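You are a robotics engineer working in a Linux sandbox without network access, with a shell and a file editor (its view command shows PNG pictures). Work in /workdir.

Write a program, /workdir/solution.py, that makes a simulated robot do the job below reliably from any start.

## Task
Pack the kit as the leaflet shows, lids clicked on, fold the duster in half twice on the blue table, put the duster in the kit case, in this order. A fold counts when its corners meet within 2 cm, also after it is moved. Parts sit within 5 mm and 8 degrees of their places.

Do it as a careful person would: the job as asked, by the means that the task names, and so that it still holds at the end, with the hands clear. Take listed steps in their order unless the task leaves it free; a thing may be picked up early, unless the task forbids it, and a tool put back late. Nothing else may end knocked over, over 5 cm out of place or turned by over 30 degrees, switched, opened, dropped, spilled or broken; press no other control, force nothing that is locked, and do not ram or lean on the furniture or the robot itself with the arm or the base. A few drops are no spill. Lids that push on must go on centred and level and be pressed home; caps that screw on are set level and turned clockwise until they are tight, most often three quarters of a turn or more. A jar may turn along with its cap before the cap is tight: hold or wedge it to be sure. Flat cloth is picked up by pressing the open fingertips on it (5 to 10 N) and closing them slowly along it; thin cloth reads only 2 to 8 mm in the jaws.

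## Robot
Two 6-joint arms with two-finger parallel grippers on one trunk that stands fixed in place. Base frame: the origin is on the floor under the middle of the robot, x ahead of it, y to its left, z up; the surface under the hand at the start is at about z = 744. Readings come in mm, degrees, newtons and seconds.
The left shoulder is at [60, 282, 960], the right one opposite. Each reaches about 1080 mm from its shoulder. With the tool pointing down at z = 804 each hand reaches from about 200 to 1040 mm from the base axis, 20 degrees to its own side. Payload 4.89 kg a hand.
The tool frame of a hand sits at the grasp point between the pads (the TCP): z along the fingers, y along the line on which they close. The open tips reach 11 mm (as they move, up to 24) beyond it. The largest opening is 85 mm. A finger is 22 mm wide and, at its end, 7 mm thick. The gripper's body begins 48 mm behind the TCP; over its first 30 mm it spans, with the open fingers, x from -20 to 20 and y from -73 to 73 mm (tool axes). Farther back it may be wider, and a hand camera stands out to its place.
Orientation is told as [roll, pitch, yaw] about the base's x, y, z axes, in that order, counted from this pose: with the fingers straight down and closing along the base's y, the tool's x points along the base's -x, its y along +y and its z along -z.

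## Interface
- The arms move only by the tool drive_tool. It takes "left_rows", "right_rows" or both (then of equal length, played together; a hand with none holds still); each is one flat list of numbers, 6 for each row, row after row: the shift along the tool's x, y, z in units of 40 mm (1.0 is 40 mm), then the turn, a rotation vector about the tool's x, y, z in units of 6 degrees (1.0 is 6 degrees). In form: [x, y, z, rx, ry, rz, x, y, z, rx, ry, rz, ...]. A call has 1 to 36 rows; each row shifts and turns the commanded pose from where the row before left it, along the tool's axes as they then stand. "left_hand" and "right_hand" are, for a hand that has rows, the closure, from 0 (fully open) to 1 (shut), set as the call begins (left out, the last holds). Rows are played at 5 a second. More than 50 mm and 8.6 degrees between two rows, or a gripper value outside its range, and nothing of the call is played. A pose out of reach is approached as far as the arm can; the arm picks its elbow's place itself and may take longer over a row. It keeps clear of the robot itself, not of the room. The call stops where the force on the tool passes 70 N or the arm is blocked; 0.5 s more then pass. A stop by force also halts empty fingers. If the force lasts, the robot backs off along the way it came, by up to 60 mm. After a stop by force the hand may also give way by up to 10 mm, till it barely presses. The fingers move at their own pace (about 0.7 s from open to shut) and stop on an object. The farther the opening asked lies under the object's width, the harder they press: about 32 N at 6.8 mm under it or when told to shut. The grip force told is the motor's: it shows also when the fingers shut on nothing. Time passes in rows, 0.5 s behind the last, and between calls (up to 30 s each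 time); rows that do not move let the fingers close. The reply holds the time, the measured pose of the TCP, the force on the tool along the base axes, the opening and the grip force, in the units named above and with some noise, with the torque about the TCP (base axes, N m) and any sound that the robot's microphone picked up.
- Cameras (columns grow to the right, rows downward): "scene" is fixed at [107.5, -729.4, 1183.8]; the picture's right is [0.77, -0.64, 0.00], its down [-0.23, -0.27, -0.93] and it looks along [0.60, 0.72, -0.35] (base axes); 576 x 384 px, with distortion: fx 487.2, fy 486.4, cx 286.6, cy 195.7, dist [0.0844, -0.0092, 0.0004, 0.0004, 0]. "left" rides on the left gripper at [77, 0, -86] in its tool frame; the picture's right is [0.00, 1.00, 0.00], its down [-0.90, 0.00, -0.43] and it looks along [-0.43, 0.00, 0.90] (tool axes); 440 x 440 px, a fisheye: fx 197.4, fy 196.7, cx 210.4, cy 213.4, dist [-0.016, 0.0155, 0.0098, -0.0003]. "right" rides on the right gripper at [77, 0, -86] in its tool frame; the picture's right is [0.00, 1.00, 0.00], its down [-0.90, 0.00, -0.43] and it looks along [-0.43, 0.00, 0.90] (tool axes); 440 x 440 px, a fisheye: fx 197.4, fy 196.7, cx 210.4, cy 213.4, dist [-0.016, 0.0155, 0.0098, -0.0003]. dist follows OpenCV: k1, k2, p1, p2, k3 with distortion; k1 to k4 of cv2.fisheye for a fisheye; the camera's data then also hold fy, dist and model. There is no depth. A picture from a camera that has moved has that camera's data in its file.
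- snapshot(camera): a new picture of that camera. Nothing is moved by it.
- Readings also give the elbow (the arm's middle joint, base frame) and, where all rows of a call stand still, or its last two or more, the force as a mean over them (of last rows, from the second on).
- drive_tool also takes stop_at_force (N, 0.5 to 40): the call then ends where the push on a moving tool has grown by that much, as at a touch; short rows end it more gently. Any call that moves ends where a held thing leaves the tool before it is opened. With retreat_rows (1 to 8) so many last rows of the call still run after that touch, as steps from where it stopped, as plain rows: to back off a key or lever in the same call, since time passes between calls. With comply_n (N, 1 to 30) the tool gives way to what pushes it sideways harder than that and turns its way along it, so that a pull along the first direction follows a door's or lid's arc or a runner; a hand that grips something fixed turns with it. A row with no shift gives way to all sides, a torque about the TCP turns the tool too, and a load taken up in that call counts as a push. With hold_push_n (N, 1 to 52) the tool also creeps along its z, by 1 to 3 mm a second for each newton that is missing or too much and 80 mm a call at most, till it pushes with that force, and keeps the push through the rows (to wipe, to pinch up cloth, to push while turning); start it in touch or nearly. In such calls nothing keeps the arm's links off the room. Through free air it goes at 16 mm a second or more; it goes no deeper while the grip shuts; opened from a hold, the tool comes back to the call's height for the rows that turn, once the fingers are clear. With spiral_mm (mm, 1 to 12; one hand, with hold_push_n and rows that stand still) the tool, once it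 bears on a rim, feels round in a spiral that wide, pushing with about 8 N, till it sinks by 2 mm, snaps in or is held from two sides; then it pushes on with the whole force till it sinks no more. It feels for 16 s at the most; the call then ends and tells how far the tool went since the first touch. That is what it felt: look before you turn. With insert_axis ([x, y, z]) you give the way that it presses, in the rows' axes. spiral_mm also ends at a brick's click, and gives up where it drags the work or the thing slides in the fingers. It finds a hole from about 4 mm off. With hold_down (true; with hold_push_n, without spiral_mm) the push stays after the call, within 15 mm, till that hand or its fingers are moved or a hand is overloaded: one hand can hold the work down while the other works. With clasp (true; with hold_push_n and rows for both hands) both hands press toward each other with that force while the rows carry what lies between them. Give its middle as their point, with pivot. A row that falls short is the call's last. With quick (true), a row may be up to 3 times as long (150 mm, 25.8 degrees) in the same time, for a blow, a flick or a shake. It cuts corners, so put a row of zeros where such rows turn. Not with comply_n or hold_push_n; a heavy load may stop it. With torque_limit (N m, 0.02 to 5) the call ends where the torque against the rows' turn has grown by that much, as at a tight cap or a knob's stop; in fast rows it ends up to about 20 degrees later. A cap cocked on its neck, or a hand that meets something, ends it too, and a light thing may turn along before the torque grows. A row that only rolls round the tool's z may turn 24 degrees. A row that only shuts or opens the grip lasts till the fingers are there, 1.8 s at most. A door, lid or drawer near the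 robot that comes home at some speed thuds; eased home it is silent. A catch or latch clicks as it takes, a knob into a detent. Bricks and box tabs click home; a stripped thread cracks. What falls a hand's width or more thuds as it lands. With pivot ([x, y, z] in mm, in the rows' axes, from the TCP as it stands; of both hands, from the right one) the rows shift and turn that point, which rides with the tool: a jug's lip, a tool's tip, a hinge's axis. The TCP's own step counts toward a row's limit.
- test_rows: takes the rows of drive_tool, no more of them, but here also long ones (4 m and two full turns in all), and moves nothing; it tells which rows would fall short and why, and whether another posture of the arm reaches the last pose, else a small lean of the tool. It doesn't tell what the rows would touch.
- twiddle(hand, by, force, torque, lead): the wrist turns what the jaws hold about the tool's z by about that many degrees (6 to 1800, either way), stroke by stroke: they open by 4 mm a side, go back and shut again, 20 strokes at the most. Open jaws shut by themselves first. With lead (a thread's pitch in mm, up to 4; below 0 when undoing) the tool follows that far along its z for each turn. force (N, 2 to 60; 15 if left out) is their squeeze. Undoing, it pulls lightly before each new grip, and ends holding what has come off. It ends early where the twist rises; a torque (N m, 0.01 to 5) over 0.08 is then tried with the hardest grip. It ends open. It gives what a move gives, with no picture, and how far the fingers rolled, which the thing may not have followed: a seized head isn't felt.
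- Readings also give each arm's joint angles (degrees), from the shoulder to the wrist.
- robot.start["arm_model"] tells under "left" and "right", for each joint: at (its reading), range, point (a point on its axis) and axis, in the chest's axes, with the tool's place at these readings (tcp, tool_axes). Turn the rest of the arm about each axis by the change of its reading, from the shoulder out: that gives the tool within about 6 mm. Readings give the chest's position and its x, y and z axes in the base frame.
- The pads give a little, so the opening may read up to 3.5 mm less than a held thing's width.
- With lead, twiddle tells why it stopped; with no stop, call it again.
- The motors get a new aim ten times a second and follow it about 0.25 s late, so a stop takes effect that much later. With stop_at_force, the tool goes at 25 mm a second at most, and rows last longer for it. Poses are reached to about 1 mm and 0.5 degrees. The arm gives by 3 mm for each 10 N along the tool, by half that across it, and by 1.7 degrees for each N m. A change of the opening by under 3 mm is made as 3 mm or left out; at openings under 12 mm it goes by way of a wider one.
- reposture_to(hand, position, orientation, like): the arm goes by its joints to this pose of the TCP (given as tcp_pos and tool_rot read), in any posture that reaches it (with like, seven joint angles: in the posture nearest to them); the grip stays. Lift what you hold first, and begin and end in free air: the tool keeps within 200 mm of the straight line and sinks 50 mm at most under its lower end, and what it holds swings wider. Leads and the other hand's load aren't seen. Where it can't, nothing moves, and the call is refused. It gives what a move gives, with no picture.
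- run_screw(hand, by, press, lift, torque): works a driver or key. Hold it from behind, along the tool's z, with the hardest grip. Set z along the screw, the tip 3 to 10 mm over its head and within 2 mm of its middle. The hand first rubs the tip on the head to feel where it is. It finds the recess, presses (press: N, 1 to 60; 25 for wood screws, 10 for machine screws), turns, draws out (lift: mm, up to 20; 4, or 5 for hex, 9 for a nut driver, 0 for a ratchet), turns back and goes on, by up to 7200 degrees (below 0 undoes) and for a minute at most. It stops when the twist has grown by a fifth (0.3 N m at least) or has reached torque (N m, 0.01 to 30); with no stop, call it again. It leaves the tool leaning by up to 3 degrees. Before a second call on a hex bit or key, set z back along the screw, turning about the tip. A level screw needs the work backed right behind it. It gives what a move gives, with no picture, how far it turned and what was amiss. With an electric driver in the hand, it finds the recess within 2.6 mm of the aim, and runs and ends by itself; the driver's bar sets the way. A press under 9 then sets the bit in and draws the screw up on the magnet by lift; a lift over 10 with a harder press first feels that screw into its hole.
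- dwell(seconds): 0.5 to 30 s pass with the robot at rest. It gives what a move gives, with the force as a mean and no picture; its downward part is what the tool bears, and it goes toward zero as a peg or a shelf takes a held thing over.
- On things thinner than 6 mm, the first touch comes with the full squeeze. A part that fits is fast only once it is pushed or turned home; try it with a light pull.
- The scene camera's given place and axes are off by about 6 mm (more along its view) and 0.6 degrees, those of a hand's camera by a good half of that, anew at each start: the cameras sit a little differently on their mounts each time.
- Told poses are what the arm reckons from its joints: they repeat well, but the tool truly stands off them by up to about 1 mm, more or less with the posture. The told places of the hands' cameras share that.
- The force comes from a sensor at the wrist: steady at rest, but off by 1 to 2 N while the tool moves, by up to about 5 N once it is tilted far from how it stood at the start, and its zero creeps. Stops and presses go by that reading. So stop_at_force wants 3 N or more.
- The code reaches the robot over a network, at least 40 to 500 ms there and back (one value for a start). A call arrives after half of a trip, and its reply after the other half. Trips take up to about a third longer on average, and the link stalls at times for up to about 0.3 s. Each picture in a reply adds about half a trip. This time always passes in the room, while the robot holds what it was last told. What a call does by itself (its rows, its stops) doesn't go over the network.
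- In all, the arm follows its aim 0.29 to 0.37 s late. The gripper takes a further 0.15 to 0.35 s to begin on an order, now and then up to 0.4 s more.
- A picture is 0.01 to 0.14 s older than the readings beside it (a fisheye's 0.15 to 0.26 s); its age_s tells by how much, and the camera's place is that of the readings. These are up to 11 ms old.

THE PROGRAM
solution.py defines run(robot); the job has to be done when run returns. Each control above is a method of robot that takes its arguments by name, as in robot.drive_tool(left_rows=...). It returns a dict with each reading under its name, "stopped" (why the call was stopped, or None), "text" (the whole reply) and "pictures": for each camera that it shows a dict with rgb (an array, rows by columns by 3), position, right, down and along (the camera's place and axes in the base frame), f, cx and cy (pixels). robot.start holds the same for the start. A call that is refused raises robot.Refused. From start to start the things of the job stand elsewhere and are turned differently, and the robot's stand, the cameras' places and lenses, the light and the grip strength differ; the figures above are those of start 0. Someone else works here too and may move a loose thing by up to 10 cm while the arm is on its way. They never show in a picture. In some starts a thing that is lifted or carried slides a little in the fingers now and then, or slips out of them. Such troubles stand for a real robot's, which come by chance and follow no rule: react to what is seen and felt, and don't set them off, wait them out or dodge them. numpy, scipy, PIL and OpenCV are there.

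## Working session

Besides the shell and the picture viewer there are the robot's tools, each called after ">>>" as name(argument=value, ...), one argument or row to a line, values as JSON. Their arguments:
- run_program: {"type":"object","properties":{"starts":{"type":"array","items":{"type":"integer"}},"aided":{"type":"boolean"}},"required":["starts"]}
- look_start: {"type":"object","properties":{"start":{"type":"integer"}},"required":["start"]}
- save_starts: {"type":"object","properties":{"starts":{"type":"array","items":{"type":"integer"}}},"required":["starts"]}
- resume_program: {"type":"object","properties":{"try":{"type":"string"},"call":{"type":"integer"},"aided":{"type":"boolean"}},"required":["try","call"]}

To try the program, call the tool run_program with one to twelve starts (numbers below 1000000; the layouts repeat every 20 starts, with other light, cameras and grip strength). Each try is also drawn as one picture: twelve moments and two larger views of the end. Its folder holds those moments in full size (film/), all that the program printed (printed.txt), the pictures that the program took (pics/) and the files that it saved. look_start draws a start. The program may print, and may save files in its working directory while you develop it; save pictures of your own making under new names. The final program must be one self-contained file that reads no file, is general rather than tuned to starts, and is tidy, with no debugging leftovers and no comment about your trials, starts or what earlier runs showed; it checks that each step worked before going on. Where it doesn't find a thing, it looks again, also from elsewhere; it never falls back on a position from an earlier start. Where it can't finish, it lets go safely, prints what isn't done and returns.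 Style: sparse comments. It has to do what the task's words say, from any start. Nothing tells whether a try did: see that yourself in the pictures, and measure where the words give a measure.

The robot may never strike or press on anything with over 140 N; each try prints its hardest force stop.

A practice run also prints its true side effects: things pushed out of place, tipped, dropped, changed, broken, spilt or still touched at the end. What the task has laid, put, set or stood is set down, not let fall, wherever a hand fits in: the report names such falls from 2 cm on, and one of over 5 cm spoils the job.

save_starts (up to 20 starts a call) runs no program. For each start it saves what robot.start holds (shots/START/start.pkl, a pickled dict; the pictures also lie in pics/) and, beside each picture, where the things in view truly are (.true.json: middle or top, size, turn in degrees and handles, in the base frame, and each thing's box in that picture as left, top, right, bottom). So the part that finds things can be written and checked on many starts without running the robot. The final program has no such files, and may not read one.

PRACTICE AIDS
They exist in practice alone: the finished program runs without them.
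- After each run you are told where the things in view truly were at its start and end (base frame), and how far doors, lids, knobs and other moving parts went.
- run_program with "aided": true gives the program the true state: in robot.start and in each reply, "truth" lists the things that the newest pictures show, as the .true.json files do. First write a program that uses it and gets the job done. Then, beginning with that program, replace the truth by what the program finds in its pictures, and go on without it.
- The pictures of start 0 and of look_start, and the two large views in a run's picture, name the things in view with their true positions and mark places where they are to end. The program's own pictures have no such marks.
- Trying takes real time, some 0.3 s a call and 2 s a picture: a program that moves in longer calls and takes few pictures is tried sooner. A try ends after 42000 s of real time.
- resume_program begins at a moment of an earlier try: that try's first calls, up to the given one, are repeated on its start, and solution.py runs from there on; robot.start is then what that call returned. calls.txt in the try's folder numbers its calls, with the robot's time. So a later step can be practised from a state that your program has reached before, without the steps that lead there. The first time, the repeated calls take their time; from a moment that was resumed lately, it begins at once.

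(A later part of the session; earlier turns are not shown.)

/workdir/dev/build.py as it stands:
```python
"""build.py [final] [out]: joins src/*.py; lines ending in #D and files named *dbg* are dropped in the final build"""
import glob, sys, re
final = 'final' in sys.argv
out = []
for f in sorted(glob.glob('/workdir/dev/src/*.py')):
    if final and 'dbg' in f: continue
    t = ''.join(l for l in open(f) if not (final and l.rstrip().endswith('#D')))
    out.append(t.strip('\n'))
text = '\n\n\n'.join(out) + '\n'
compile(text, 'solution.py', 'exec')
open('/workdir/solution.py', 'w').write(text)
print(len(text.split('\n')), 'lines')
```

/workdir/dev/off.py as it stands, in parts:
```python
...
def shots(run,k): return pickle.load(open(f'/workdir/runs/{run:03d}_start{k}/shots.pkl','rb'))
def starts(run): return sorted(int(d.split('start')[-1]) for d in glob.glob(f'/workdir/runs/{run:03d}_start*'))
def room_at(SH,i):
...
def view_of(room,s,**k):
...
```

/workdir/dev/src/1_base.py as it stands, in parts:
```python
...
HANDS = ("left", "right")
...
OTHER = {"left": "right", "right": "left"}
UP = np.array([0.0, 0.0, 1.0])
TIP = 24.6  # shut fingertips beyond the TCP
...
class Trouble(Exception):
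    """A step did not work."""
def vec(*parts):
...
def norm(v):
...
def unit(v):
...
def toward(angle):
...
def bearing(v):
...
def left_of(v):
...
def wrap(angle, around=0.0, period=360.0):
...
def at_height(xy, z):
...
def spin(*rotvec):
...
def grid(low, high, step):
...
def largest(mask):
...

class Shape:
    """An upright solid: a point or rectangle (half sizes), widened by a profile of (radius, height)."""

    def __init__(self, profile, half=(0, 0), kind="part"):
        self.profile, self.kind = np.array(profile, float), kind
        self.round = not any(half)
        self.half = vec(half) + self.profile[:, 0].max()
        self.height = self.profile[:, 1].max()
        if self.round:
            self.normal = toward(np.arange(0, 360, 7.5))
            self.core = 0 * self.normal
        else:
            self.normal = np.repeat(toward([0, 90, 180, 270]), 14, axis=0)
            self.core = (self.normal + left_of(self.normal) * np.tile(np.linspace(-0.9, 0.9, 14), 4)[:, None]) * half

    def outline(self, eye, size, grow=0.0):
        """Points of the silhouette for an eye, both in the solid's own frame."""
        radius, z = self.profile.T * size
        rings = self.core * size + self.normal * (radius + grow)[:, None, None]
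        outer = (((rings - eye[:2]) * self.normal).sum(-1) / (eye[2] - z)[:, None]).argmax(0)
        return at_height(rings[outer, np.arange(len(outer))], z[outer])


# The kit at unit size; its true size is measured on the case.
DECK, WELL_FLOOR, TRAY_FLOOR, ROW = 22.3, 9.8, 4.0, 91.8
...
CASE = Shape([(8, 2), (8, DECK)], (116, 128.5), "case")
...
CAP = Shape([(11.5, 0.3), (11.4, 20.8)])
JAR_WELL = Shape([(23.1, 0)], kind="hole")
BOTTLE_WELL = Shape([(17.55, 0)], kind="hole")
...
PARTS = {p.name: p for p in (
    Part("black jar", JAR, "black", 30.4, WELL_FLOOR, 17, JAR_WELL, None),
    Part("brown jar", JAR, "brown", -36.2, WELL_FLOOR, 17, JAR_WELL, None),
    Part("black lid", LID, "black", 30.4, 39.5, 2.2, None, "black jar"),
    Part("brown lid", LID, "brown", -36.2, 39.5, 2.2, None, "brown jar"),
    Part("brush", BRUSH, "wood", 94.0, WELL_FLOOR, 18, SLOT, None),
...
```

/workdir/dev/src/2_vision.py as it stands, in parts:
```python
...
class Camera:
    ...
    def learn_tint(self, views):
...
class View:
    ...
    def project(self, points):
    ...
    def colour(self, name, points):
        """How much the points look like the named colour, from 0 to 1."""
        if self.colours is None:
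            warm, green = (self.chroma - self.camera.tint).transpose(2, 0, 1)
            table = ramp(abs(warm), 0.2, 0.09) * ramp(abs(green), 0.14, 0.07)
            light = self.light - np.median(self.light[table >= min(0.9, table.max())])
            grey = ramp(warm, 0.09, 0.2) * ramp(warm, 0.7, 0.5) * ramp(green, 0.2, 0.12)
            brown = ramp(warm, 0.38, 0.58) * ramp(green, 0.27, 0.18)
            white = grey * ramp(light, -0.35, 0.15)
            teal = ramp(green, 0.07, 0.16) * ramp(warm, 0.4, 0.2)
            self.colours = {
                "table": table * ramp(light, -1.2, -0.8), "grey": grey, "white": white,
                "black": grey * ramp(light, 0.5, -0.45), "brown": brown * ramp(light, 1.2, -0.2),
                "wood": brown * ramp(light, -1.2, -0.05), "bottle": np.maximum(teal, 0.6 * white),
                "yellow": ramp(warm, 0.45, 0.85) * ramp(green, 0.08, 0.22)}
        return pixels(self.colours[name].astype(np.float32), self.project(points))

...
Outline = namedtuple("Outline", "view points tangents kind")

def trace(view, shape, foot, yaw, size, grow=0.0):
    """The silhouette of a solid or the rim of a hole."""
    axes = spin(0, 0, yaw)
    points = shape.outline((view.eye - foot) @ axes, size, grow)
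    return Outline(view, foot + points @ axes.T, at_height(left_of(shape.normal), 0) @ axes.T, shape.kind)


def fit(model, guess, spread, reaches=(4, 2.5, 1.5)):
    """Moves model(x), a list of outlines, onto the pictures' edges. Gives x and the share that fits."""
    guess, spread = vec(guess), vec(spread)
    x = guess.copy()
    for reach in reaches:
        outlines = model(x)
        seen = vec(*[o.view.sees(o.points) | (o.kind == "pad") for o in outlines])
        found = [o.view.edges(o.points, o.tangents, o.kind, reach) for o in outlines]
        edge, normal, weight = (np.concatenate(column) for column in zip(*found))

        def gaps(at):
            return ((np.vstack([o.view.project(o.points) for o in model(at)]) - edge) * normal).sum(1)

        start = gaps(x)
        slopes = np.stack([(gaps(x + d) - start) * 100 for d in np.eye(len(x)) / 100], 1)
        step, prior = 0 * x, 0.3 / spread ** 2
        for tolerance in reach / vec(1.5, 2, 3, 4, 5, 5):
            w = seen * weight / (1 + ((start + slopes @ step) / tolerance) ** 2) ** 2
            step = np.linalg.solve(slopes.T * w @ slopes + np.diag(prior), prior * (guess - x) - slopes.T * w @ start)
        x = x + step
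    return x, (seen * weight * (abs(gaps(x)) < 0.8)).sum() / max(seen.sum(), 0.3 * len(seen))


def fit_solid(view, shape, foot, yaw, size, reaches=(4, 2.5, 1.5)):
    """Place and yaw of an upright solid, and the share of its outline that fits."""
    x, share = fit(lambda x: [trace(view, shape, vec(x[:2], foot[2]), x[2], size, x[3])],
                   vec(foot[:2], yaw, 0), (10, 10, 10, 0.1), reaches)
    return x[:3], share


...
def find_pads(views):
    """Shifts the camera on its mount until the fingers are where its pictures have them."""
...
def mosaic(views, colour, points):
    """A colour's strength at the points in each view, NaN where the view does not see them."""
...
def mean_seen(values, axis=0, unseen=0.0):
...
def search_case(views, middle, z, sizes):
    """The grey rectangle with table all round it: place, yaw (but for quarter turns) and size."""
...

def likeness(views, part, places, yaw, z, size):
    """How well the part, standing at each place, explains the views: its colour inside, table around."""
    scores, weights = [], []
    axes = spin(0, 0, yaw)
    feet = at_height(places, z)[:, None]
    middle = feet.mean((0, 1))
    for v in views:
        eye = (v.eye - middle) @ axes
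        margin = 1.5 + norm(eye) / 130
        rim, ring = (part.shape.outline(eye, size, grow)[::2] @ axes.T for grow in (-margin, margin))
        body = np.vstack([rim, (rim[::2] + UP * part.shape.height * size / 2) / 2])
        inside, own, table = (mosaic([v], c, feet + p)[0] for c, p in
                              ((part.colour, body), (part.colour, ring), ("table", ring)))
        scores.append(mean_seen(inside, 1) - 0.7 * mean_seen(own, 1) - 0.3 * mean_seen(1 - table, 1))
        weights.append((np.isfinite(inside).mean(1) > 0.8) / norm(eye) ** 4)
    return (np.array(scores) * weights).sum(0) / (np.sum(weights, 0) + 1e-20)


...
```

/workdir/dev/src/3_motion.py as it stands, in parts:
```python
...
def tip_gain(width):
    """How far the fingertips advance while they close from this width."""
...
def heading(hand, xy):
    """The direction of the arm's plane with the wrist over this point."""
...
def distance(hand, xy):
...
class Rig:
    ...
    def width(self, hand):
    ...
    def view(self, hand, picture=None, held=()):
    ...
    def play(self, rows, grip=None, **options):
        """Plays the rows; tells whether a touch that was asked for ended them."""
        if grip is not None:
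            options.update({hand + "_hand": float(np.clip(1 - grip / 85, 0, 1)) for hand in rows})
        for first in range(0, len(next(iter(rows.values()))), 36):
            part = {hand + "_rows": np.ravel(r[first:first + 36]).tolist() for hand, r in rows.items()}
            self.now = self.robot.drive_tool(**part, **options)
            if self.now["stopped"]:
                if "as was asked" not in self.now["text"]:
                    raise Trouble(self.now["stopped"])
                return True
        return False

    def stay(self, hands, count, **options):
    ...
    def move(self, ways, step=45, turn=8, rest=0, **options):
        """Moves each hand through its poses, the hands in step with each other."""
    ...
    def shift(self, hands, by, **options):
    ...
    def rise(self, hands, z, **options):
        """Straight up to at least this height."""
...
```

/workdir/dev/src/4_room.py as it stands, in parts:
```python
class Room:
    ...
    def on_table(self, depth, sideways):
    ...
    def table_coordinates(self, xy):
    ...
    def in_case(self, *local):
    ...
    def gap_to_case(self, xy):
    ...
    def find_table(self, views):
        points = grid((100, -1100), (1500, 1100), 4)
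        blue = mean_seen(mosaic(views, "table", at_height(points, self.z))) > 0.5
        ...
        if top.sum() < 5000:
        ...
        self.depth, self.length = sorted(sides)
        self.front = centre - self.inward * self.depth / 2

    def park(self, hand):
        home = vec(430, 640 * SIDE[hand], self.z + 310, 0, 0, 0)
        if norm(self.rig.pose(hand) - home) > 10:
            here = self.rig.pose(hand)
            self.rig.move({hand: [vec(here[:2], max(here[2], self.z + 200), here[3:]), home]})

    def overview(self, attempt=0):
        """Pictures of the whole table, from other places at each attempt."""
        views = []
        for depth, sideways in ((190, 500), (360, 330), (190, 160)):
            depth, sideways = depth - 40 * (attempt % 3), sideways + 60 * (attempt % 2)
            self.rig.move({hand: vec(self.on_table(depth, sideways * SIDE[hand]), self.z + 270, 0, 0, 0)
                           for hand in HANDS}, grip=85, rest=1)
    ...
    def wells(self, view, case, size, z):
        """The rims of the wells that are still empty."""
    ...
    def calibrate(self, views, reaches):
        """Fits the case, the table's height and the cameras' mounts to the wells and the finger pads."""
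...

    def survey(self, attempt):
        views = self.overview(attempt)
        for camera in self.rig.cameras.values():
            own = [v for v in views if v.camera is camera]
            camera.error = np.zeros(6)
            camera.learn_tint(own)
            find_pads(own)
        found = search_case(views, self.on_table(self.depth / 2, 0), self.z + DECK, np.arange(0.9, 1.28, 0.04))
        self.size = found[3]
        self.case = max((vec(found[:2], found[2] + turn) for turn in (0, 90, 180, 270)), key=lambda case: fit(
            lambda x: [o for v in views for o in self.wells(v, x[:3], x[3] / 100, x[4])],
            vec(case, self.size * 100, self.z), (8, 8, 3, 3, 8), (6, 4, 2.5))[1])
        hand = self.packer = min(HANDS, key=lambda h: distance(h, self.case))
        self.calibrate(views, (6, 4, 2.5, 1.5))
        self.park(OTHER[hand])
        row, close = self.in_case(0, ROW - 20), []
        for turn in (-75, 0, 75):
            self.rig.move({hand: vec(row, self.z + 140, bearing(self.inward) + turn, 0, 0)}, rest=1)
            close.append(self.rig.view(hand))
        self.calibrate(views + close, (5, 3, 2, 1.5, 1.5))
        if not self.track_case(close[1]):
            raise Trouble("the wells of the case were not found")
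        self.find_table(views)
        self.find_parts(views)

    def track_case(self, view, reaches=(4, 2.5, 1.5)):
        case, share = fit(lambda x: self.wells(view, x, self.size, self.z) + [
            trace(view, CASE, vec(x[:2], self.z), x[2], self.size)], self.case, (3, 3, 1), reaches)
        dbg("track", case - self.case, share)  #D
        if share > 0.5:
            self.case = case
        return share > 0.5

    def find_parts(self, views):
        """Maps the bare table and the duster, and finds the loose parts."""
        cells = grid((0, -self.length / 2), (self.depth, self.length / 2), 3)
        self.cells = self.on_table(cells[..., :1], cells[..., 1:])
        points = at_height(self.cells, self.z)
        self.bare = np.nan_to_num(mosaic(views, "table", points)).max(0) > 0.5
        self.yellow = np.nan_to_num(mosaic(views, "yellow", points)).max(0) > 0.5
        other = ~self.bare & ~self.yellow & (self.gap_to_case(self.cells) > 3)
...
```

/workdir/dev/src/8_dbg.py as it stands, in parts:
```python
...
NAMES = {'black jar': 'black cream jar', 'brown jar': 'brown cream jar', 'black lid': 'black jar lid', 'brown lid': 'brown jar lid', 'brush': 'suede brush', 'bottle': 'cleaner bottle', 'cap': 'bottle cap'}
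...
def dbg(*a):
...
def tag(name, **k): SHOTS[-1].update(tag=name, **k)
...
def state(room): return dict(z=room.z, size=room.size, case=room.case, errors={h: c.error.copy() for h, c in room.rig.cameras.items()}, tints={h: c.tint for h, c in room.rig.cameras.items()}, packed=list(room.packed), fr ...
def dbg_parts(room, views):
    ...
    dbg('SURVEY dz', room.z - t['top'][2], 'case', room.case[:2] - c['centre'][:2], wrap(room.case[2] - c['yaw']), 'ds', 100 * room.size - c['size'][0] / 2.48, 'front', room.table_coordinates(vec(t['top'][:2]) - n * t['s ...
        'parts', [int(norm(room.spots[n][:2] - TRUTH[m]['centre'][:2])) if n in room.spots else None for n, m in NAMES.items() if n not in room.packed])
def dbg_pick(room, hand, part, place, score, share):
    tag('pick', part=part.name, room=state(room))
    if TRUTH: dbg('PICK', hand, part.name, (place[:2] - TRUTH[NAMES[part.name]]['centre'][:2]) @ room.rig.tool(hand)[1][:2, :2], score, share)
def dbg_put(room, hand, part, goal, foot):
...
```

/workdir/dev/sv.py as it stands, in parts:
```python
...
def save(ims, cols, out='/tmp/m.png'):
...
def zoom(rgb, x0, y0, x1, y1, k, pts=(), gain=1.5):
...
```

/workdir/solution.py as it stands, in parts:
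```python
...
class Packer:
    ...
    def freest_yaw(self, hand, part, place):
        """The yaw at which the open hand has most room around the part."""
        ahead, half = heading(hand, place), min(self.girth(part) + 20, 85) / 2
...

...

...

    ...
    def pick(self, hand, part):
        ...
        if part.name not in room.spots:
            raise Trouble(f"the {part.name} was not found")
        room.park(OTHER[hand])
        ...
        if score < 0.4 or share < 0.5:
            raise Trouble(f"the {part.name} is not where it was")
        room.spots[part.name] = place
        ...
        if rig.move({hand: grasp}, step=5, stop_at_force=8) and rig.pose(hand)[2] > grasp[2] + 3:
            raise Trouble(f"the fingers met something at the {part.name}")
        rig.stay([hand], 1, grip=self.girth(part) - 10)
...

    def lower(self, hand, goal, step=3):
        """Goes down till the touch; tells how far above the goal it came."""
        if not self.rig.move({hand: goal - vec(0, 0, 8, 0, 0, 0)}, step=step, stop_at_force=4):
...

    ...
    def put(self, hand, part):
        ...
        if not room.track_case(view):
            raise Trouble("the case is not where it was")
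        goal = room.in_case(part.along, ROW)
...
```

```bash
cd /workdir/dev
python3 - <<'E'
t=open('src/1_base.py').read()
a=t.index('class Shape'); b=t.index('# The kit at unit size')
t=t[:a]+'''class Shape:
    """A convex solid: a point or rectangle (half sizes), widened by a profile of (radius, height)."""

    def __init__(self, profile, half=(0, 0), kind="part"):
        around = toward(np.arange(3.75, 360, 7.5))
        self.points = np.vstack([at_height(np.sign(around) * half + around * r, z) for r, z in profile])
        self.half, self.height = self.points.max(0)[:2], self.points[:, 2].max()
        self.round, self.kind = not any(half), kind

    def cloud(self, size, yaw=0, tilt=0):
        """Its points when it rests with its middle over the origin, tipped about its y by tilt."""
        points = (self.points - UP * self.height / 2) @ (spin(0, 0, yaw) @ spin(0, tilt, 0)).T * size
        return points - UP * points[:, 2].min()


'''+t[b:]
a=t.index('CASE = '); b=t.index('JAR_WELL =')
t=t[:a]+'''CASE = Shape([(7, 0), (8.6, DECK)], (116, 128.5), "case")
JAR = Shape([(20.5, 0), (21.7, 1.5), (22.1, 28), (20.5, 36.7)])
LID = Shape([(23.5, 0), (23.5, 9.5), (22.5, 11)])
BRUSH = Shape([(1, 0), (3, 16), (3, 28.5), (1.5, 30.5)], (10.9, 32.2))
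BOTTLE = Shape([(15, 0), (16.5, 1.5), (16.5, 58), (8, 75), (3.6, 86.5)])
CAP = Shape([(11.5, 0), (11.4, 20.8)])
'''+t[b:]
open('src/1_base.py','w').write(t)

t=open('src/2_vision.py').read()
a=t.index('def trace'); b=t.index('def fit(')
t=t[:a]+'''def silhouette(cloud, eye, count):
    """The shadow that an eye's rays cast of a cloud on the plane z = 0: its points and normals."""
    flat = eye[:2] + (cloud[:, :2] - eye[:2]) * eye[2] / (eye[2] - cloud[:, 2:])
    hull = flat[cv2.convexHull(flat.astype(np.float32), returnPoints=False).ravel()]
    centre, rays = (hull.min(0) + hull.max(0)) / 2, toward(np.arange(count) * 360 / count)
    normal = left_of(unit(hull - np.roll(hull, -1, 0)))
    nearness = rays @ normal.T / (((hull - centre) * normal).sum(1) + 1e-9)
    return at_height(centre + rays / nearness.max(1)[:, None], 0), at_height(normal[nearness.argmax(1)], 0)


def trace(view, shape, foot, yaw, size):
    points, normals = silhouette(shape.cloud(size, yaw), view.eye - foot, 48)
    return Outline(view, foot + points, np.cross(UP, normals), shape.kind)


'''+t[b:]
t=t.replace('''    x, share = fit(lambda x: [trace(view, shape, vec(x[:2], foot[2]), x[2], size, x[3])],
                   vec(foot[:2], yaw, 0), (10, 10, 10, 0.1), reaches)''','''    x, share = fit(lambda x: [trace(view, shape, vec(x[:2], foot[2]), x[2], x[3] / 100)],
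                   vec(foot[:2], yaw, size * 100), (10, 10, 10, 0.5), reaches)''')
a=t.index('def likeness')
t=t[:a]+'''Spot = namedtuple("Spot", "xy yaw tilt floor")  # floor: height over the table of what it rests on


def likeness(views, colour, cloud, feet, ground):
    """How well a solid at each of the feet explains the views: its colour inside, the ground's around it."""
    scores, weights = [], []
    for v in views:
        eye = v.eye - feet.mean(0)
        points, normals = silhouette(cloud, eye, 24)
        margin = normals * (1.5 + norm(eye) / 130)
        body = np.vstack([points - margin, (points[::2] + points.mean(0)) / 2])
        inside, own, around = (mosaic([v], c, feet[:, None] + p)[0] for c, p in
                               ((colour, body), (colour, points + margin), (ground, points + margin)))
        scores.append(mean_seen(inside, 1) - 0.7 * mean_seen(own, 1) - 0.3 * mean_seen(1 - around, 1))
        weights.append((np.isfinite(inside).mean(1) > 0.8) / norm(eye) ** 4)
    return (np.array(scores) * weights).sum(0) / (np.sum(weights, 0) + 1e-20)


def best_match(views, part, places, z, size, tilts=(0,), floor=0.0):
    """The part's likeliest spot among the places, and how likely it is."""
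    views = sorted(views, key=lambda v: norm(v.eye[:2] - places[0]))[:4]
    postures = [(yaw, tilt) for tilt in tilts
                for yaw in (range(0, 360, 10) if tilt == 90 else [0] if part.shape.round else range(0, 180, 10))]
    scores = np.array([likeness(views, part.colour, part.shape.cloud(size, *posture), at_height(places, z + floor),
                                "grey" if floor else "table") for posture in postures])
    posture, place = np.unravel_index(scores.argmax(), scores.shape)
    return Spot(places[place], *postures[posture], floor), scores.max()


def search_parts(views, parts, places, z, size):
    """Finds the upright parts among the places, no two at the same one."""
    sites, matches = [], {}
    for row, part in enumerate(parts):
        column = at_height(places, z)[:, None] + UP * part.shape.height * size * vec(0.1, 0.4, 0.7)[:, None]
        likely = places[mean_seen(mosaic(views, part.colour, column)).mean(1) > 0.25]
        cells = np.unique(likely // 80, axis=0, return_inverse=True)[1].ravel()
        found = [best_match(views, part, likely[cells == cell], z, size) for cell in set(cells)]
        for spot, score in sorted(found, key=lambda f: -f[1]):
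            site = next((i for i, s in enumerate(sites) if norm(s - spot.xy) < 30), len(sites))
            if site == len(sites):
                sites.append(spot.xy)
            matches.setdefault((row, site), (spot, score))
    gain = np.zeros((len(parts), len(sites)))
    for key, (_, score) in matches.items():
        gain[key] = score * (score > 0.35)
    dbg("gain", [(p.name, np.sort(g)[::-1][:3].round(2).tolist()) for p, g in zip(parts, gain)])  #D
    return {parts[r].name: matches[r, s][0] for r, s in zip(*linear_sum_assignment(-gain ** 2)) if gain[r, s]}
'''
open('src/2_vision.py','w').write(t)
t=open('src/8_dbg.py').read().replace("room.spots[n][:2]","room.spots[n].xy"); open('src/8_dbg.py','w').write(t)
E
python3 build.py; cat > a.py <<'E'
from off import *
S_.dbg_parts=lambda *a:None
ims=[]; C={}
for k in starts(24):
    SH=shots(24,k); room=room_at(SH,10); T=SH[10]['T']; V=[view_of(room,s) for s in SH[2:11]]
    for c in room.rig.cameras.values(): c.error=np.zeros(6); find_pads([v for v in V[:6] if v.camera is c])
    room.z=744.; room.calibrate(V[:6],(6,4,2.5,1.5)); sh=room.calibrate(V,(5,3,2,1.5,1.5)); C[k]=state(room)
    t=time.time(); room.find_table(V[:6]); room.find_parts(V[:6]); tt=T['blue table_top']; n=toward(wrap(tt['yaw'],0,90))
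    print(k,'%.2f dz %.1f %.1fs'%(sh,room.z-tt['top'][2],time.time()-t),room.table_coordinates(vec(tt['top'][:2])-n*355),[int(norm(room.spots[n].xy-T[m]['centre'][:2])) if n in room.spots else None for n,m in NAMES.items()])
    if k in (28,32,34,38):
        ims.append(cv2.resize(np.dstack([room.yellow*255,room.yellow*255,room.bare*200]).astype(np.uint8)[::-1,::-1],None,fx=1,fy=1))
        c=vec(T['cleaner bottle']['centre']); vs=sorted(V[:6],key=lambda v:norm(v.eye-c))[1:3]; ims.append(np.hstack([zoom(v.rgb,*(v.project(c)-27),*(v.project(c)+27.01),4) for v in vs]))
pickle.dump(C,open('cal24.pkl','wb'));save(ims,2)
E
python3 a.py
```

```text
816 lines
28 0.94 dz -0.6 5.2s [ 4.   -5.03] [1, 1, 2, 0, 2, None, 1]
29 0.96 dz -1.0 3.5s [1.07 2.91] [2, 1, 1, 2, 2, 1, 2]
30 0.93 dz 0.1 3.7s [1.27 2.23] [1, 2, 1, 0, 2, 4, 805]
31 0.93 dz -0.2 6.8s [ 2.46 -9.41] [1, 0, 0, 2, 1, 4, 1]
32 0.92 dz -0.2 6.1s [ 5.74 -4.5 ] [3, 1, 2, 2, 0, None, 3]
33 0.90 dz 0.0 5.6s [ 4.86 -6.18] [1, 2, 1, 1, 7, 1, 2]
34 0.92 dz -0.8 9.0s [ 5.05 -9.2 ] [2, 1, 1, 2, 3, None, 4]
35 0.94 dz -0.0 7.5s [11.7  -3.96] [0, 1, 0, 2, 0, None, 2]
36 0.94 dz 0.4 6.4s [ 7.26 -3.14] [1, 1, 1, 2, 2, 2, 1]
37 0.92 dz -1.1 4.4s [ 3.82 -0.65] [0, 0, 1, 2, 1, 1, 316]
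38 0.93 dz -0.5 5.5s [ 2.96 -9.  ] [1, 1, 2, 0, 24, None, 1]
39 0.93 dz -0.6 7.8s [ 9.55 -5.33] [3, 2, 1, 1, 0, 5, 2]
```

View /tmp/m.png

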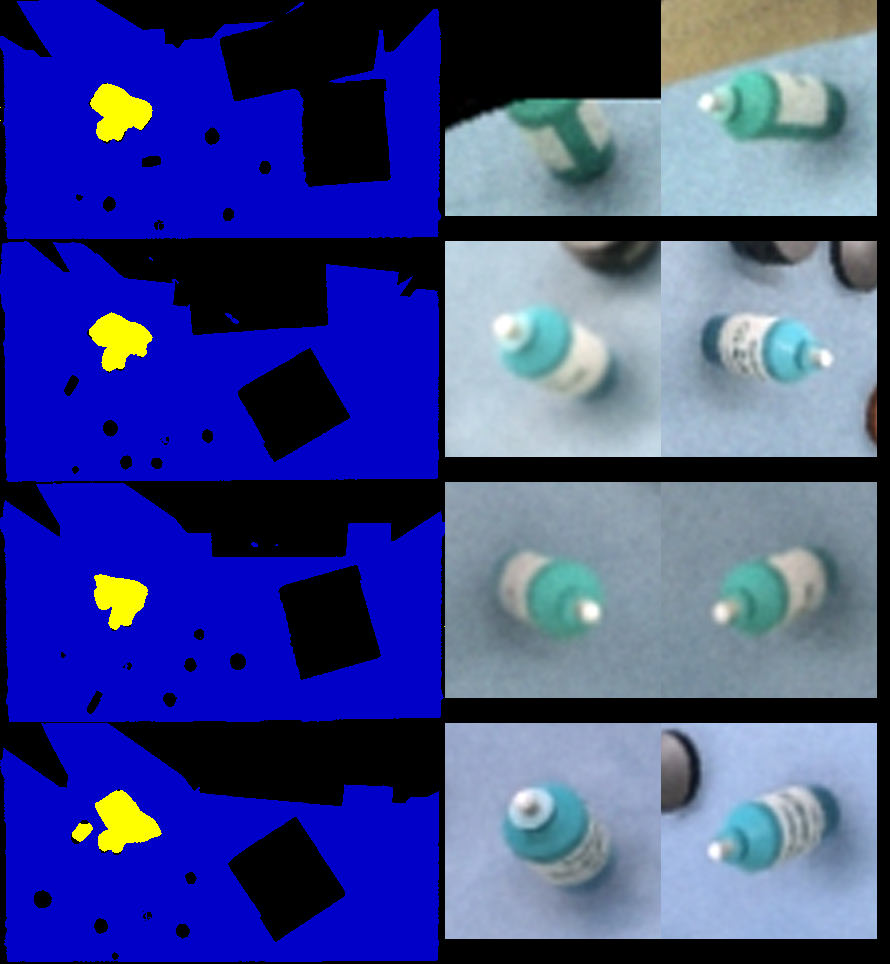

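```bash
cd /workdir/dev && python3 - <<'E'
t=open('src/4_room.py').read()
a=t.index('    def survey(')
t=t[:a]+'''    def survey(self, attempt):
        """Finds the case and, with it, how the cameras sit."""
        views = self.overview(attempt)
        for camera in self.rig.cameras.values():
            own = [v for v in views if v.camera is camera]
            camera.error = np.zeros(6)
            camera.learn_tint(own)
            find_pads(own)
        found = search_case(views, self.on_table(self.depth / 2, 0), self.z + DECK, np.arange(0.9, 1.28, 0.04))
        self.size = found[3]
        self.case = max((vec(found[:2], found[2] + turn) for turn in (0, 90, 180, 270)), key=lambda case: fit(
            lambda x: [o for v in views for o in self.wells(v, x[:3], x[3] / 100, x[4])],
            vec(case, self.size * 100, self.z), (8, 8, 3, 3, 8), (6, 4, 2.5))[1])
        hand = self.packer = min(HANDS, key=lambda h: distance(h, self.case))
        self.calibrate(views, (6, 4, 2.5, 1.5))
        self.park(OTHER[hand])
        row, close = self.in_case(0, ROW - 20), []
        for turn in (-75, 0, 75):
            self.rig.move({hand: vec(row, self.z + 140, bearing(self.inward) + turn, 0, 0)}, rest=1)
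            close.append(self.rig.view(hand))
        if self.calibrate(views + close, (5, 3, 2, 1.5, 1.5)) < 0.6 or not self.track_case(close):
            raise Trouble("the wells of the case were not found")
        self.find_table(views)
        self.find_parts(views)

    def track_case(self, views, reaches=(6, 4, 2.5, 1.5)):
        def model(x):
            return [o for v in views for o in self.wells(v, x, self.size, self.z)
                    + [trace(v, CASE, vec(x[:2], self.z), x[2], self.size)]]

        case, share = fit(model, self.case, (4, 4, 2), reaches)
        dbg("track", case - self.case, share)  #D
        if share > 0.45:
            self.case = case
        return share > 0.45

    def look_again(self, attempt):
        views = self.overview(attempt)
        found = search_case(views, self.case[:2], self.z + DECK * self.size, [self.size])
        self.case = vec(found[:2], wrap(found[2], self.case[2], 90))
        self.track_case(views)
        self.find_parts(views)

    def find_parts(self, views):
        """Maps the bare table and the duster, and finds the loose parts."""
        cells = grid((0, -self.length / 2), (self.depth, self.length / 2), 3)
        self.cells = self.on_table(cells[..., :1], cells[..., 1:])
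        points = at_height(self.cells, self.z)
        blue = mosaic(views, "table", points)
        self.bare = np.nan_to_num(blue).max(0) > 0.6
        self.yellow = largest((mean_seen(mosaic(views, "yellow", points)) > 0.4) & ~self.bare)
        outside = self.gap_to_case(self.cells) > 6
        thick = ndimage.distance_transform_edt(~self.bare & ~self.yellow & outside) > 14
        self.gap_to_back = 3 * (ndimage.distance_transform_edt(~thick) - 14)
        inside = (cells[..., 0] > 8) & (abs(cells[..., 1]) < self.length / 2 - 30) & (self.gap_to_back > 12)
        loose = [p for p in PARTS.values() if p.name not in self.packed]
        self.spots = search_parts(views, loose, self.cells[(mean_seen(blue, unseen=1) < 0.4) & inside & outside],
                                  self.z, self.size)
        dbg_parts(self, views)  #D
'''
open('src/4_room.py','w').write(t)
E
python3 build.py; sed -i 's/^ims=\[\]; C={}/&; S_.dbg=lambda *a: a[0]=="gain" and print("    ",[g[:2] for n,g in a[1]])/' a.py; python3 a.py
```

```text
828 lines
     [[0.68, 0.59], [0.8, 0.67], [0.78, 0.47], [0.94, 0.47], [0.82, 0.48], [0.77, 0.0], [0.86, 0.4]]
28 0.94 dz -0.6 8.4s [ 4.   -5.03] [1, 1, 2, 0, 0, 2, 1]
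     [[0.73, 0.62], [0.92, 0.72], [0.89, 0.41], [0.88, 0.65], [0.84, 0.58], [0.87, 0.0], [0.92, 0.43]]
29 0.96 dz -1.0 7.7s [1.07 2.91] [2, 1, 1, 2, 2, 2, 2]
     [[0.66, 0.52], [0.78, 0.65], [0.71, 0.47], [0.83, 0.58], [0.57, 0.36], [0.61, 0.0], [0.85, 0.62]]
30 0.93 dz 0.1 15.4s [1.27 2.23] [1, 2, 1, 0, 1, 2, 3]
     [[0.68, 0.59], [0.84, 0.67], [0.76, 0.45], [0.92, 0.58], [0.81, 0.43], [0.78, 0.0], [0.9, 0.4]]
31 0.93 dz -0.2 9.1s [ 2.46 -9.41] [1, 2, 0, 2, 1, 1, 2]
     [[0.66, 0.62], [0.79, 0.7], [0.81, 0.52], [0.9, 0.6], [0.84, 0.58], [0.74, 0.0], [0.91, 0.4]]
32 0.92 dz -0.2 9.2s [ 5.74 -4.5 ] [0, 1, 2, 2, 0, 3, 3]
     [[0.69, 0.64], [0.85, 0.71], [0.74, 0.51], [0.92, 0.67], [0.84, 0.59], [0.69, 0.0], [0.81, 0.0]]
33 0.90 dz 0.0 8.5s [ 4.86 -6.18] [1, 0, 1, 1, 2, 1, 2]
     [[0.62, 0.58], [0.92, 0.68], [0.74, 0.42], [0.88, 0.67], [0.77, 0.0], [0.67, -0.0], [0.93, 0.35]]
34 0.92 dz -0.8 8.6s [ 5.05 -9.2 ] [2, 1, 1, 2, 3, 1, 2]
     [[0.57, 0.53], [0.8, 0.7], [0.8, 0.0], [0.88, 0.65], [0.76, 0.0], [0.74, 0.0], [0.89, 0.48]]
35 0.94 dz -0.0 10.4s [11.7  -3.96] [3, 1, 0, 2, 0, 2, 1]
     [[0.71, 0.63], [0.81, 0.67], [0.81, 0.48], [0.88, 0.64], [0.87, 0.57], [0.87, -0.0], [0.96, 0.41]]
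36 0.94 dz 0.4 7.4s [ 7.26 -3.14] [1, 1, 1, 2, 2, 4, 1]
     [[0.63, 0.49], [0.78, 0.66], [0.72, 0.46], [0.88, 0.52], [0.72, 0.56], [0.8, 0.0], [0.97, 0.0]]
37 0.92 dz -1.1 7.5s [ 3.82 -0.65] [0, 0, 3, 2, 1, 1, 1]
     [[0.67, 0.62], [0.92, 0.78], [0.82, 0.37], [0.97, 0.56], [0.81, 0.74], [0.73, 0.0], [0.67, 0.4]]
38 0.93 dz -0.5 7.8s [ 2.96 -9.  ] [1, 1, 2, 0, 1, 1, 1]
     [[0.63, 0.58], [0.85, 0.73], [0.76, 0.44], [0.95, 0.63], [0.68, 0.0], [0.83, -0.0], [0.92, 0.49]]
39 0.93 dz -0.6 8.3s [ 9.55 -5.33] [3, 1, 1, 1, 0, 1, 1]
```

```bash
cd /workdir/dev && sed -i 's/"black": grey \* ramp(light, 0.5, -0.45)/"black": grey * ramp(light, 0.55, -0.2)/' src/2_vision.py && python3 - <<'E'
t=open('src/4_room.py').read()
t=t.replace('''        self.front = centre - self.inward * self.depth / 2
''','''        self.front = centre - self.inward * self.depth / 2

    def fit_front_edge(self, views):
        sideways = np.linspace(-0.45, 0.45, 80)[:, None] * self.length
        along = np.tile(vec(left_of(self.inward), 0), (80, 1))

        def model(x):
            points = at_height(self.on_table(x[0] - np.radians(x[1]) * sideways, sideways), self.z)
            return [Outline(v, points, along, "case") for v in views]

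        x, share = fit(model, (0, 0), (20, 2), (8, 5, 3, 2))
        if share > 0.4:
            self.front, self.inward = self.on_table(x[0], 0), toward(bearing(self.inward) + x[1])
''')
t=t.replace('''        self.find_table(views)
        self.find_parts(views)
''','''        self.find_table(views)
        self.fit_front_edge(views)
        self.find_parts(views)
''')
open('src/4_room.py','w').write(t)
E
cat > src/5_pack.py <<'E'
class Packer:
    """Puts the parts in their places in the case. Heights of feet are counted from the table."""

    def __init__(self, room):
        self.room, self.rig, self.size = room, room.rig, room.size

    def girth(self, part):
        return 2 * part.shape.half[0] * self.size

    def holds(self, hand, part):
        return -5 < self.rig.width(hand) - self.girth(part) < 3

    def grasp_pose(self, part, xy, foot, yaw):
        return vec(xy[:2], self.room.z + foot + part.hold * self.size - tip_gain(self.girth(part)), yaw, 0, 0)

    def obstacles(self, but):
        """Points of all that stands on the table."""
        room = self.room
        points = [at_height(room.cells[room.yellow][::3], 50.0), at_height(room.cells[room.gap_to_back < 0][::23], 80.0),
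                  at_height(room.cells[room.gap_to_case(room.cells) == 0][::5], DECK * self.size)]
        for part in PARTS.values():
            spot = room.spots.get(part.name)
            if part.name in room.packed:
                spot = Spot(room.in_case(part.along, ROW), room.case[2], 0, part.seat * self.size)
            if spot and part is not but:
                points.append(part.shape.cloud(self.size, spot.yaw, spot.tilt)[::4] + vec(spot.xy, spot.floor))
        return np.vstack(points)

    def freest_yaw(self, hand, part, spot):
        """The yaw at which the open hand has most room around the part."""
        ahead, half = heading(hand, spot.xy), min(self.girth(part) + 20, 85) / 2
        yaws = ahead + np.arange(-150, 151, 10) if part.shape.round else wrap(spot.yaw + vec(90, 270), ahead)
        points = self.obstacles(part) - vec(spot.xy, spot.floor + part.hold * self.size)
        boxes = [((-11, -half - 9, 0), (11, half + 9, 99)), ((-20, -half - 30, 28), (20, half + 30, 199)),
                 ((-45, -73, 70), (45, 73, 199)), ((-105, -25, 88), (0, 25, 199))]

        def room_at(yaw):
            local = points @ spin(0, 0, yaw)
            gap = min(np.maximum(low - local, local - high).max(1).min() for low, high in boxes)
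            return min(gap, 25) - abs(yaw - ahead) / 30 - 99 * (abs(yaw - ahead) > 160)

        return max(yaws, key=room_at)

    def carry(self, hand, part, goal):
        """Takes the held part to the goal by the lowest way."""
        room, start, points = self.room, self.rig.pose(hand), self.obstacles(part)
        radius, hold = norm(part.shape.points[:, :2]).max() * self.size, part.hold * self.size
        ground = self.grasp_pose(part, goal, 0, 0)[2]
        t = np.linspace(0, 1, 3 + int(max(norm(goal[:2] - start[:2]) / 20, abs(goal[3] - start[3]) / 7)))[:, None]
        ways = []
        for bend in np.arange(-180, 181, 45):
            way = start + (goal - start) * t
            way[:, :2] += left_of(unit(goal[:2] - start[:2])) * bend * 4 * t * (1 - t)
            headroom = np.interp(cdist(way[:, :2], points[:, :2]), vec(radius + 22, radius + 34, 90, 112, 125),
                                 vec(0, hold + 30, hold + 70, hold + 88, 250))
            foot = np.maximum(points[:, 2] - headroom, 0).max(1) + 20
            way[:, 2] = ground + foot
            astray = (np.maximum(90 - room.table_coordinates(way)[:, 0], 0) + np.maximum(distance(hand, way) - 890, 0)
                      + np.maximum(330 - distance(hand, way), 0))
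            ways.append((norm(np.diff(way[:, :2], axis=0)) @ (foot + astray)[1:], way))
        way = min(ways, key=lambda w: w[0])[1]
        way[-1, 2] = max(way[-1, 2], goal[2])
        self.rig.move({hand: way}, step=28, rest=1)
        if not self.holds(hand, part):
            raise Trouble(f"the {part.name} slipped from the fingers")

    def sight(self, hand, part, spot, within):
        """Checks in a new picture that the part is still there, and tells exactly where."""
        view, z = self.rig.view(hand), self.room.z
        places = spot.xy + grid((-within, -within), (within, within), 2).reshape(-1, 2)
        spot, score = best_match([view], part, places, z, self.size, floor=spot.floor)
        place, share = fit_solid(view, part.shape, vec(spot.xy, z + spot.floor), spot.yaw, self.size)
        dbg_pick(self.room, hand, part, place, score, share, within)  #D
        if score < 0.4 or share < 0.3:
            raise Trouble(f"the {part.name} is not where it was")
        return spot._replace(xy=place[:2], yaw=place[2])

    def pick(self, hand, part):
        rig, room = self.rig, self.room
        room.park(OTHER[hand])
        spot, here = room.spots[part.name], rig.pose(hand)
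        yaw = self.freest_yaw(hand, part, spot)
        over = vec(spot.xy + 60 * toward(yaw), room.z + 125 * self.size, yaw, 0, 0)
        rig.move({hand: [vec(here[:2], max(here[2], over[2]), here[3:]), over]}, grip=self.girth(part) + 20, rest=1)
        spot = room.spots[part.name] = self.sight(hand, part, spot, 20)
        grasp = self.grasp_pose(part, spot.xy, spot.floor, yaw if part.shape.round else wrap(spot.yaw + 90, yaw, 180))
        top = room.z + spot.floor + part.shape.height * self.size
        rig.move({hand: [vec(grasp[:2], over[2], grasp[3:]), vec(grasp[:2], top + 10, grasp[3:])]}, step=35, rest=1)
        if norm(self.sight(hand, part, spot, 8).xy - spot.xy) > 5:
            raise Trouble(f"the {part.name} has been moved")
        self.seize(hand, part, grasp)

    def seize(self, hand, part, grasp):
        if self.rig.move({hand: grasp}, step=5, stop_at_force=6) and self.rig.pose(hand)[2] > grasp[2] + 3:
            raise Trouble(f"the fingers met something at the {part.name}")
        self.rig.stay([hand], 1, grip=self.girth(part) - 10)
        if not self.holds(hand, part):
            raise Trouble(f"the fingers missed the {part.name}")

    def lower(self, hand, goal):
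        """Goes down till the touch; tells how far above the goal it came."""
        if not self.rig.move({hand: goal - vec(0, 0, 8, 0, 0, 0)}, step=3, stop_at_force=4):
            raise Trouble("nothing was felt under the hand")
        return self.rig.pose(hand)[2] - goal[2]

    def let_go(self, hand, part):
        self.rig.stay([hand], 1, grip=self.girth(part) + 9)
        self.rig.shift([hand], UP * ((part.shape.height - part.hold) * self.size + 18), step=20)

    def free_place(self, hand, part, near, clearance=85):
        """Bare table that both this hand and the packing hand reach."""
        room = self.room
        cells = room.cells[::4, ::4].reshape(-1, 2)
        free = np.minimum(ndimage.distance_transform_edt(np.pad(room.bare, 1))[1:-1:4, 1:-1:4].ravel() * 3,
                          cdist(cells, self.obstacles(part)[:, :2]).min(1))
        far = np.maximum(distance(hand, cells), distance(room.packer, cells))
        return cells[(np.minimum(free, clearance) - np.maximum(far, 850) - norm(cells - near) / 50).argmax()]

    def set_down(self, hand, part):
        xy = self.free_place(hand, part, self.rig.pose(hand)[:2])
        yaw = (heading(hand, xy) + heading(self.room.packer, xy)) / 2
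        self.carry(hand, part, self.grasp_pose(part, xy, 20, yaw))
        self.lower(hand, self.grasp_pose(part, xy, 0, yaw))
        self.let_go(hand, part)
        self.room.spots[part.name] = Spot(xy, yaw + 90, 0, 0.0)

    def put(self, hand, part):
        rig, room = self.rig, self.room
        xy, seat = room.in_case(part.along, ROW), part.seat * self.size
        yaw = wrap(room.case[2] + (0 if part.shape.round else 90), heading(hand, xy), 180)
        self.carry(hand, part, self.grasp_pose(part, xy, seat + 34, yaw))
        half, foot = part.shape.half[::-1] * self.size + 2, TIP - tip_gain(self.girth(part)) + part.hold * self.size
        view = rig.view(hand, held=[(vec(-half, foot - part.shape.height * self.size - 2), vec(half, foot + 2))])
        if not room.track_case([view]):
            raise Trouble("the case is not where it was")
        goal = self.grasp_pose(part, room.in_case(part.along, ROW), seat, wrap(room.case[2], yaw, 90))
        dbg_put(room, hand, part, goal, foot)  #D
        rig.move({hand: goal + vec(0, 0, 28, 0, 0, 0)}, step=15, rest=1)
        high = self.lower(hand, goal)
        dbg("high", part.name, high)  #D
        for radius in (3, 6):
            if high > 3.5:
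                rig.stay([hand], 3, hold_push_n=10, spiral_mm=radius)
                high, before = rig.pose(hand)[2] - goal[2], high
                dbg("spiral", part.name, rig.pose(hand)[:3] - goal[:3])  #D
                if high < before - 3:
                    break
        if high > 10:
            raise Trouble(f"the {part.name} does not go in")
        self.let_go(hand, part)
        self.press(hand, part)

    def press(self, hand, part):
        """Feels with shut fingertips that the part is down, and clicks a lid on."""
        rig, pose = self.rig, self.rig.pose(hand)
        top = vec(pose[:2], self.room.z + (part.seat + part.shape.height) * self.size, pose[3], 0, 0)
        rig.stay([hand], 1, grip=0)
        high = self.lower(hand, top)
        home = abs(high) < 3 and not part.on
        dbg("top", part.name, high)  #D
        if part.on and high < 4:
            for force in (35, 52):
                rig.stay([hand], 8, hold_push_n=force)
                home = "snap" in rig.now["text"] or "click" in rig.now["text"]
                dbg("pressed", part.name, force, rig.pose(hand)[:3] - top[:3], home)  #D
                if home:
                    break
            home = home or rig.pose(hand)[2] - top[2] < 0.8
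        rig.shift([hand], UP * (15 + 0.46 * rig.force(hand)[2]), step=15)
        if not home:
            rig.stay([hand], 1, grip=self.girth(part) + 16)
            self.seize(hand, part, self.grasp_pose(part, top, part.seat * self.size + high, top[3]))
            raise Trouble(f"the {part.name} is not home")

    def recover(self, part):
        """Sets down what a hand still holds and takes the hands up."""
        for hand in HANDS:
            if self.holds(hand, part):
                self.set_down(hand, part)
        self.rig.rise(HANDS, self.room.z + 200)

    def pack(self, part):
        room, hand = self.room, self.room.packer
        for attempt in range(7):
            try:
                if attempt:
                    self.recover(part)
                    room.look_again(attempt)
                if part.name not in room.spots:
                    raise Trouble(f"the {part.name} was not found")
                if distance(hand, room.spots[part.name].xy) > max(890, distance(OTHER[hand], room.spots[part.name].xy)):
                    self.pick(OTHER[hand], part)
                    self.set_down(OTHER[hand], part)
                self.pick(hand, part)
                self.put(hand, part)
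                room.packed.append(part.name)
                return
            except Trouble as trouble:
                reason = trouble
                dbg("TROUBLE", part.name, trouble)  #D
                print("T", part.name, str(trouble)[:60])  #D
        self.recover(part)
        raise reason
E
python3 - <<'E'
t=open('src/3_motion.py').read()
t=t.replace('''                if "as was asked" not in self.now["text"]:''','''                if "as was asked" not in self.now["text"] and "spiral_mm" not in options:''')
open('src/3_motion.py','w').write(t)
t=open('src/8_dbg.py').read()
t=t.replace("place, score, share):\n    tag('pick'","place, score, share, within):\n    tag('pick' if within > 10 else 'near'").replace("dbg('PICK', hand","dbg('PICK' if within > 10 else 'NEAR', hand")
open('src/8_dbg.py','w').write(t)
E
python3 build.py
cat > stat.py <<'E'
import glob,re,collections,sys,numpy as np
np.set_printoptions(precision=2,suppress=True,linewidth=200)
D=collections.defaultdict(list)
for f in sorted(glob.glob('/workdir/runs/%03d_*/log.txt'%int(sys.argv[1]))):
    for l in open(f):
        w=l.split()
        if w and w[0] in('PICK','NEAR','HELD','high','spiral','top','pressed','track'):
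            part=re.search('jar|lid|brush|bottle|cap|$',l)[0]
            v=[float(x) for x in re.findall(r'-?\d+\.?\d*(?:e-?\d+)?',l.replace('True','1').replace('False','0'))]
            D[(w[0],part) if w[1]!='left' else (w[0],'left')].append(v)
for k in sorted(D): a=np.array(D[k]); print(*k,len(a),np.median(a,0),a.min(0),a.max(0))
E
mv stat.py pstat.py
```

```text
893 lines
```

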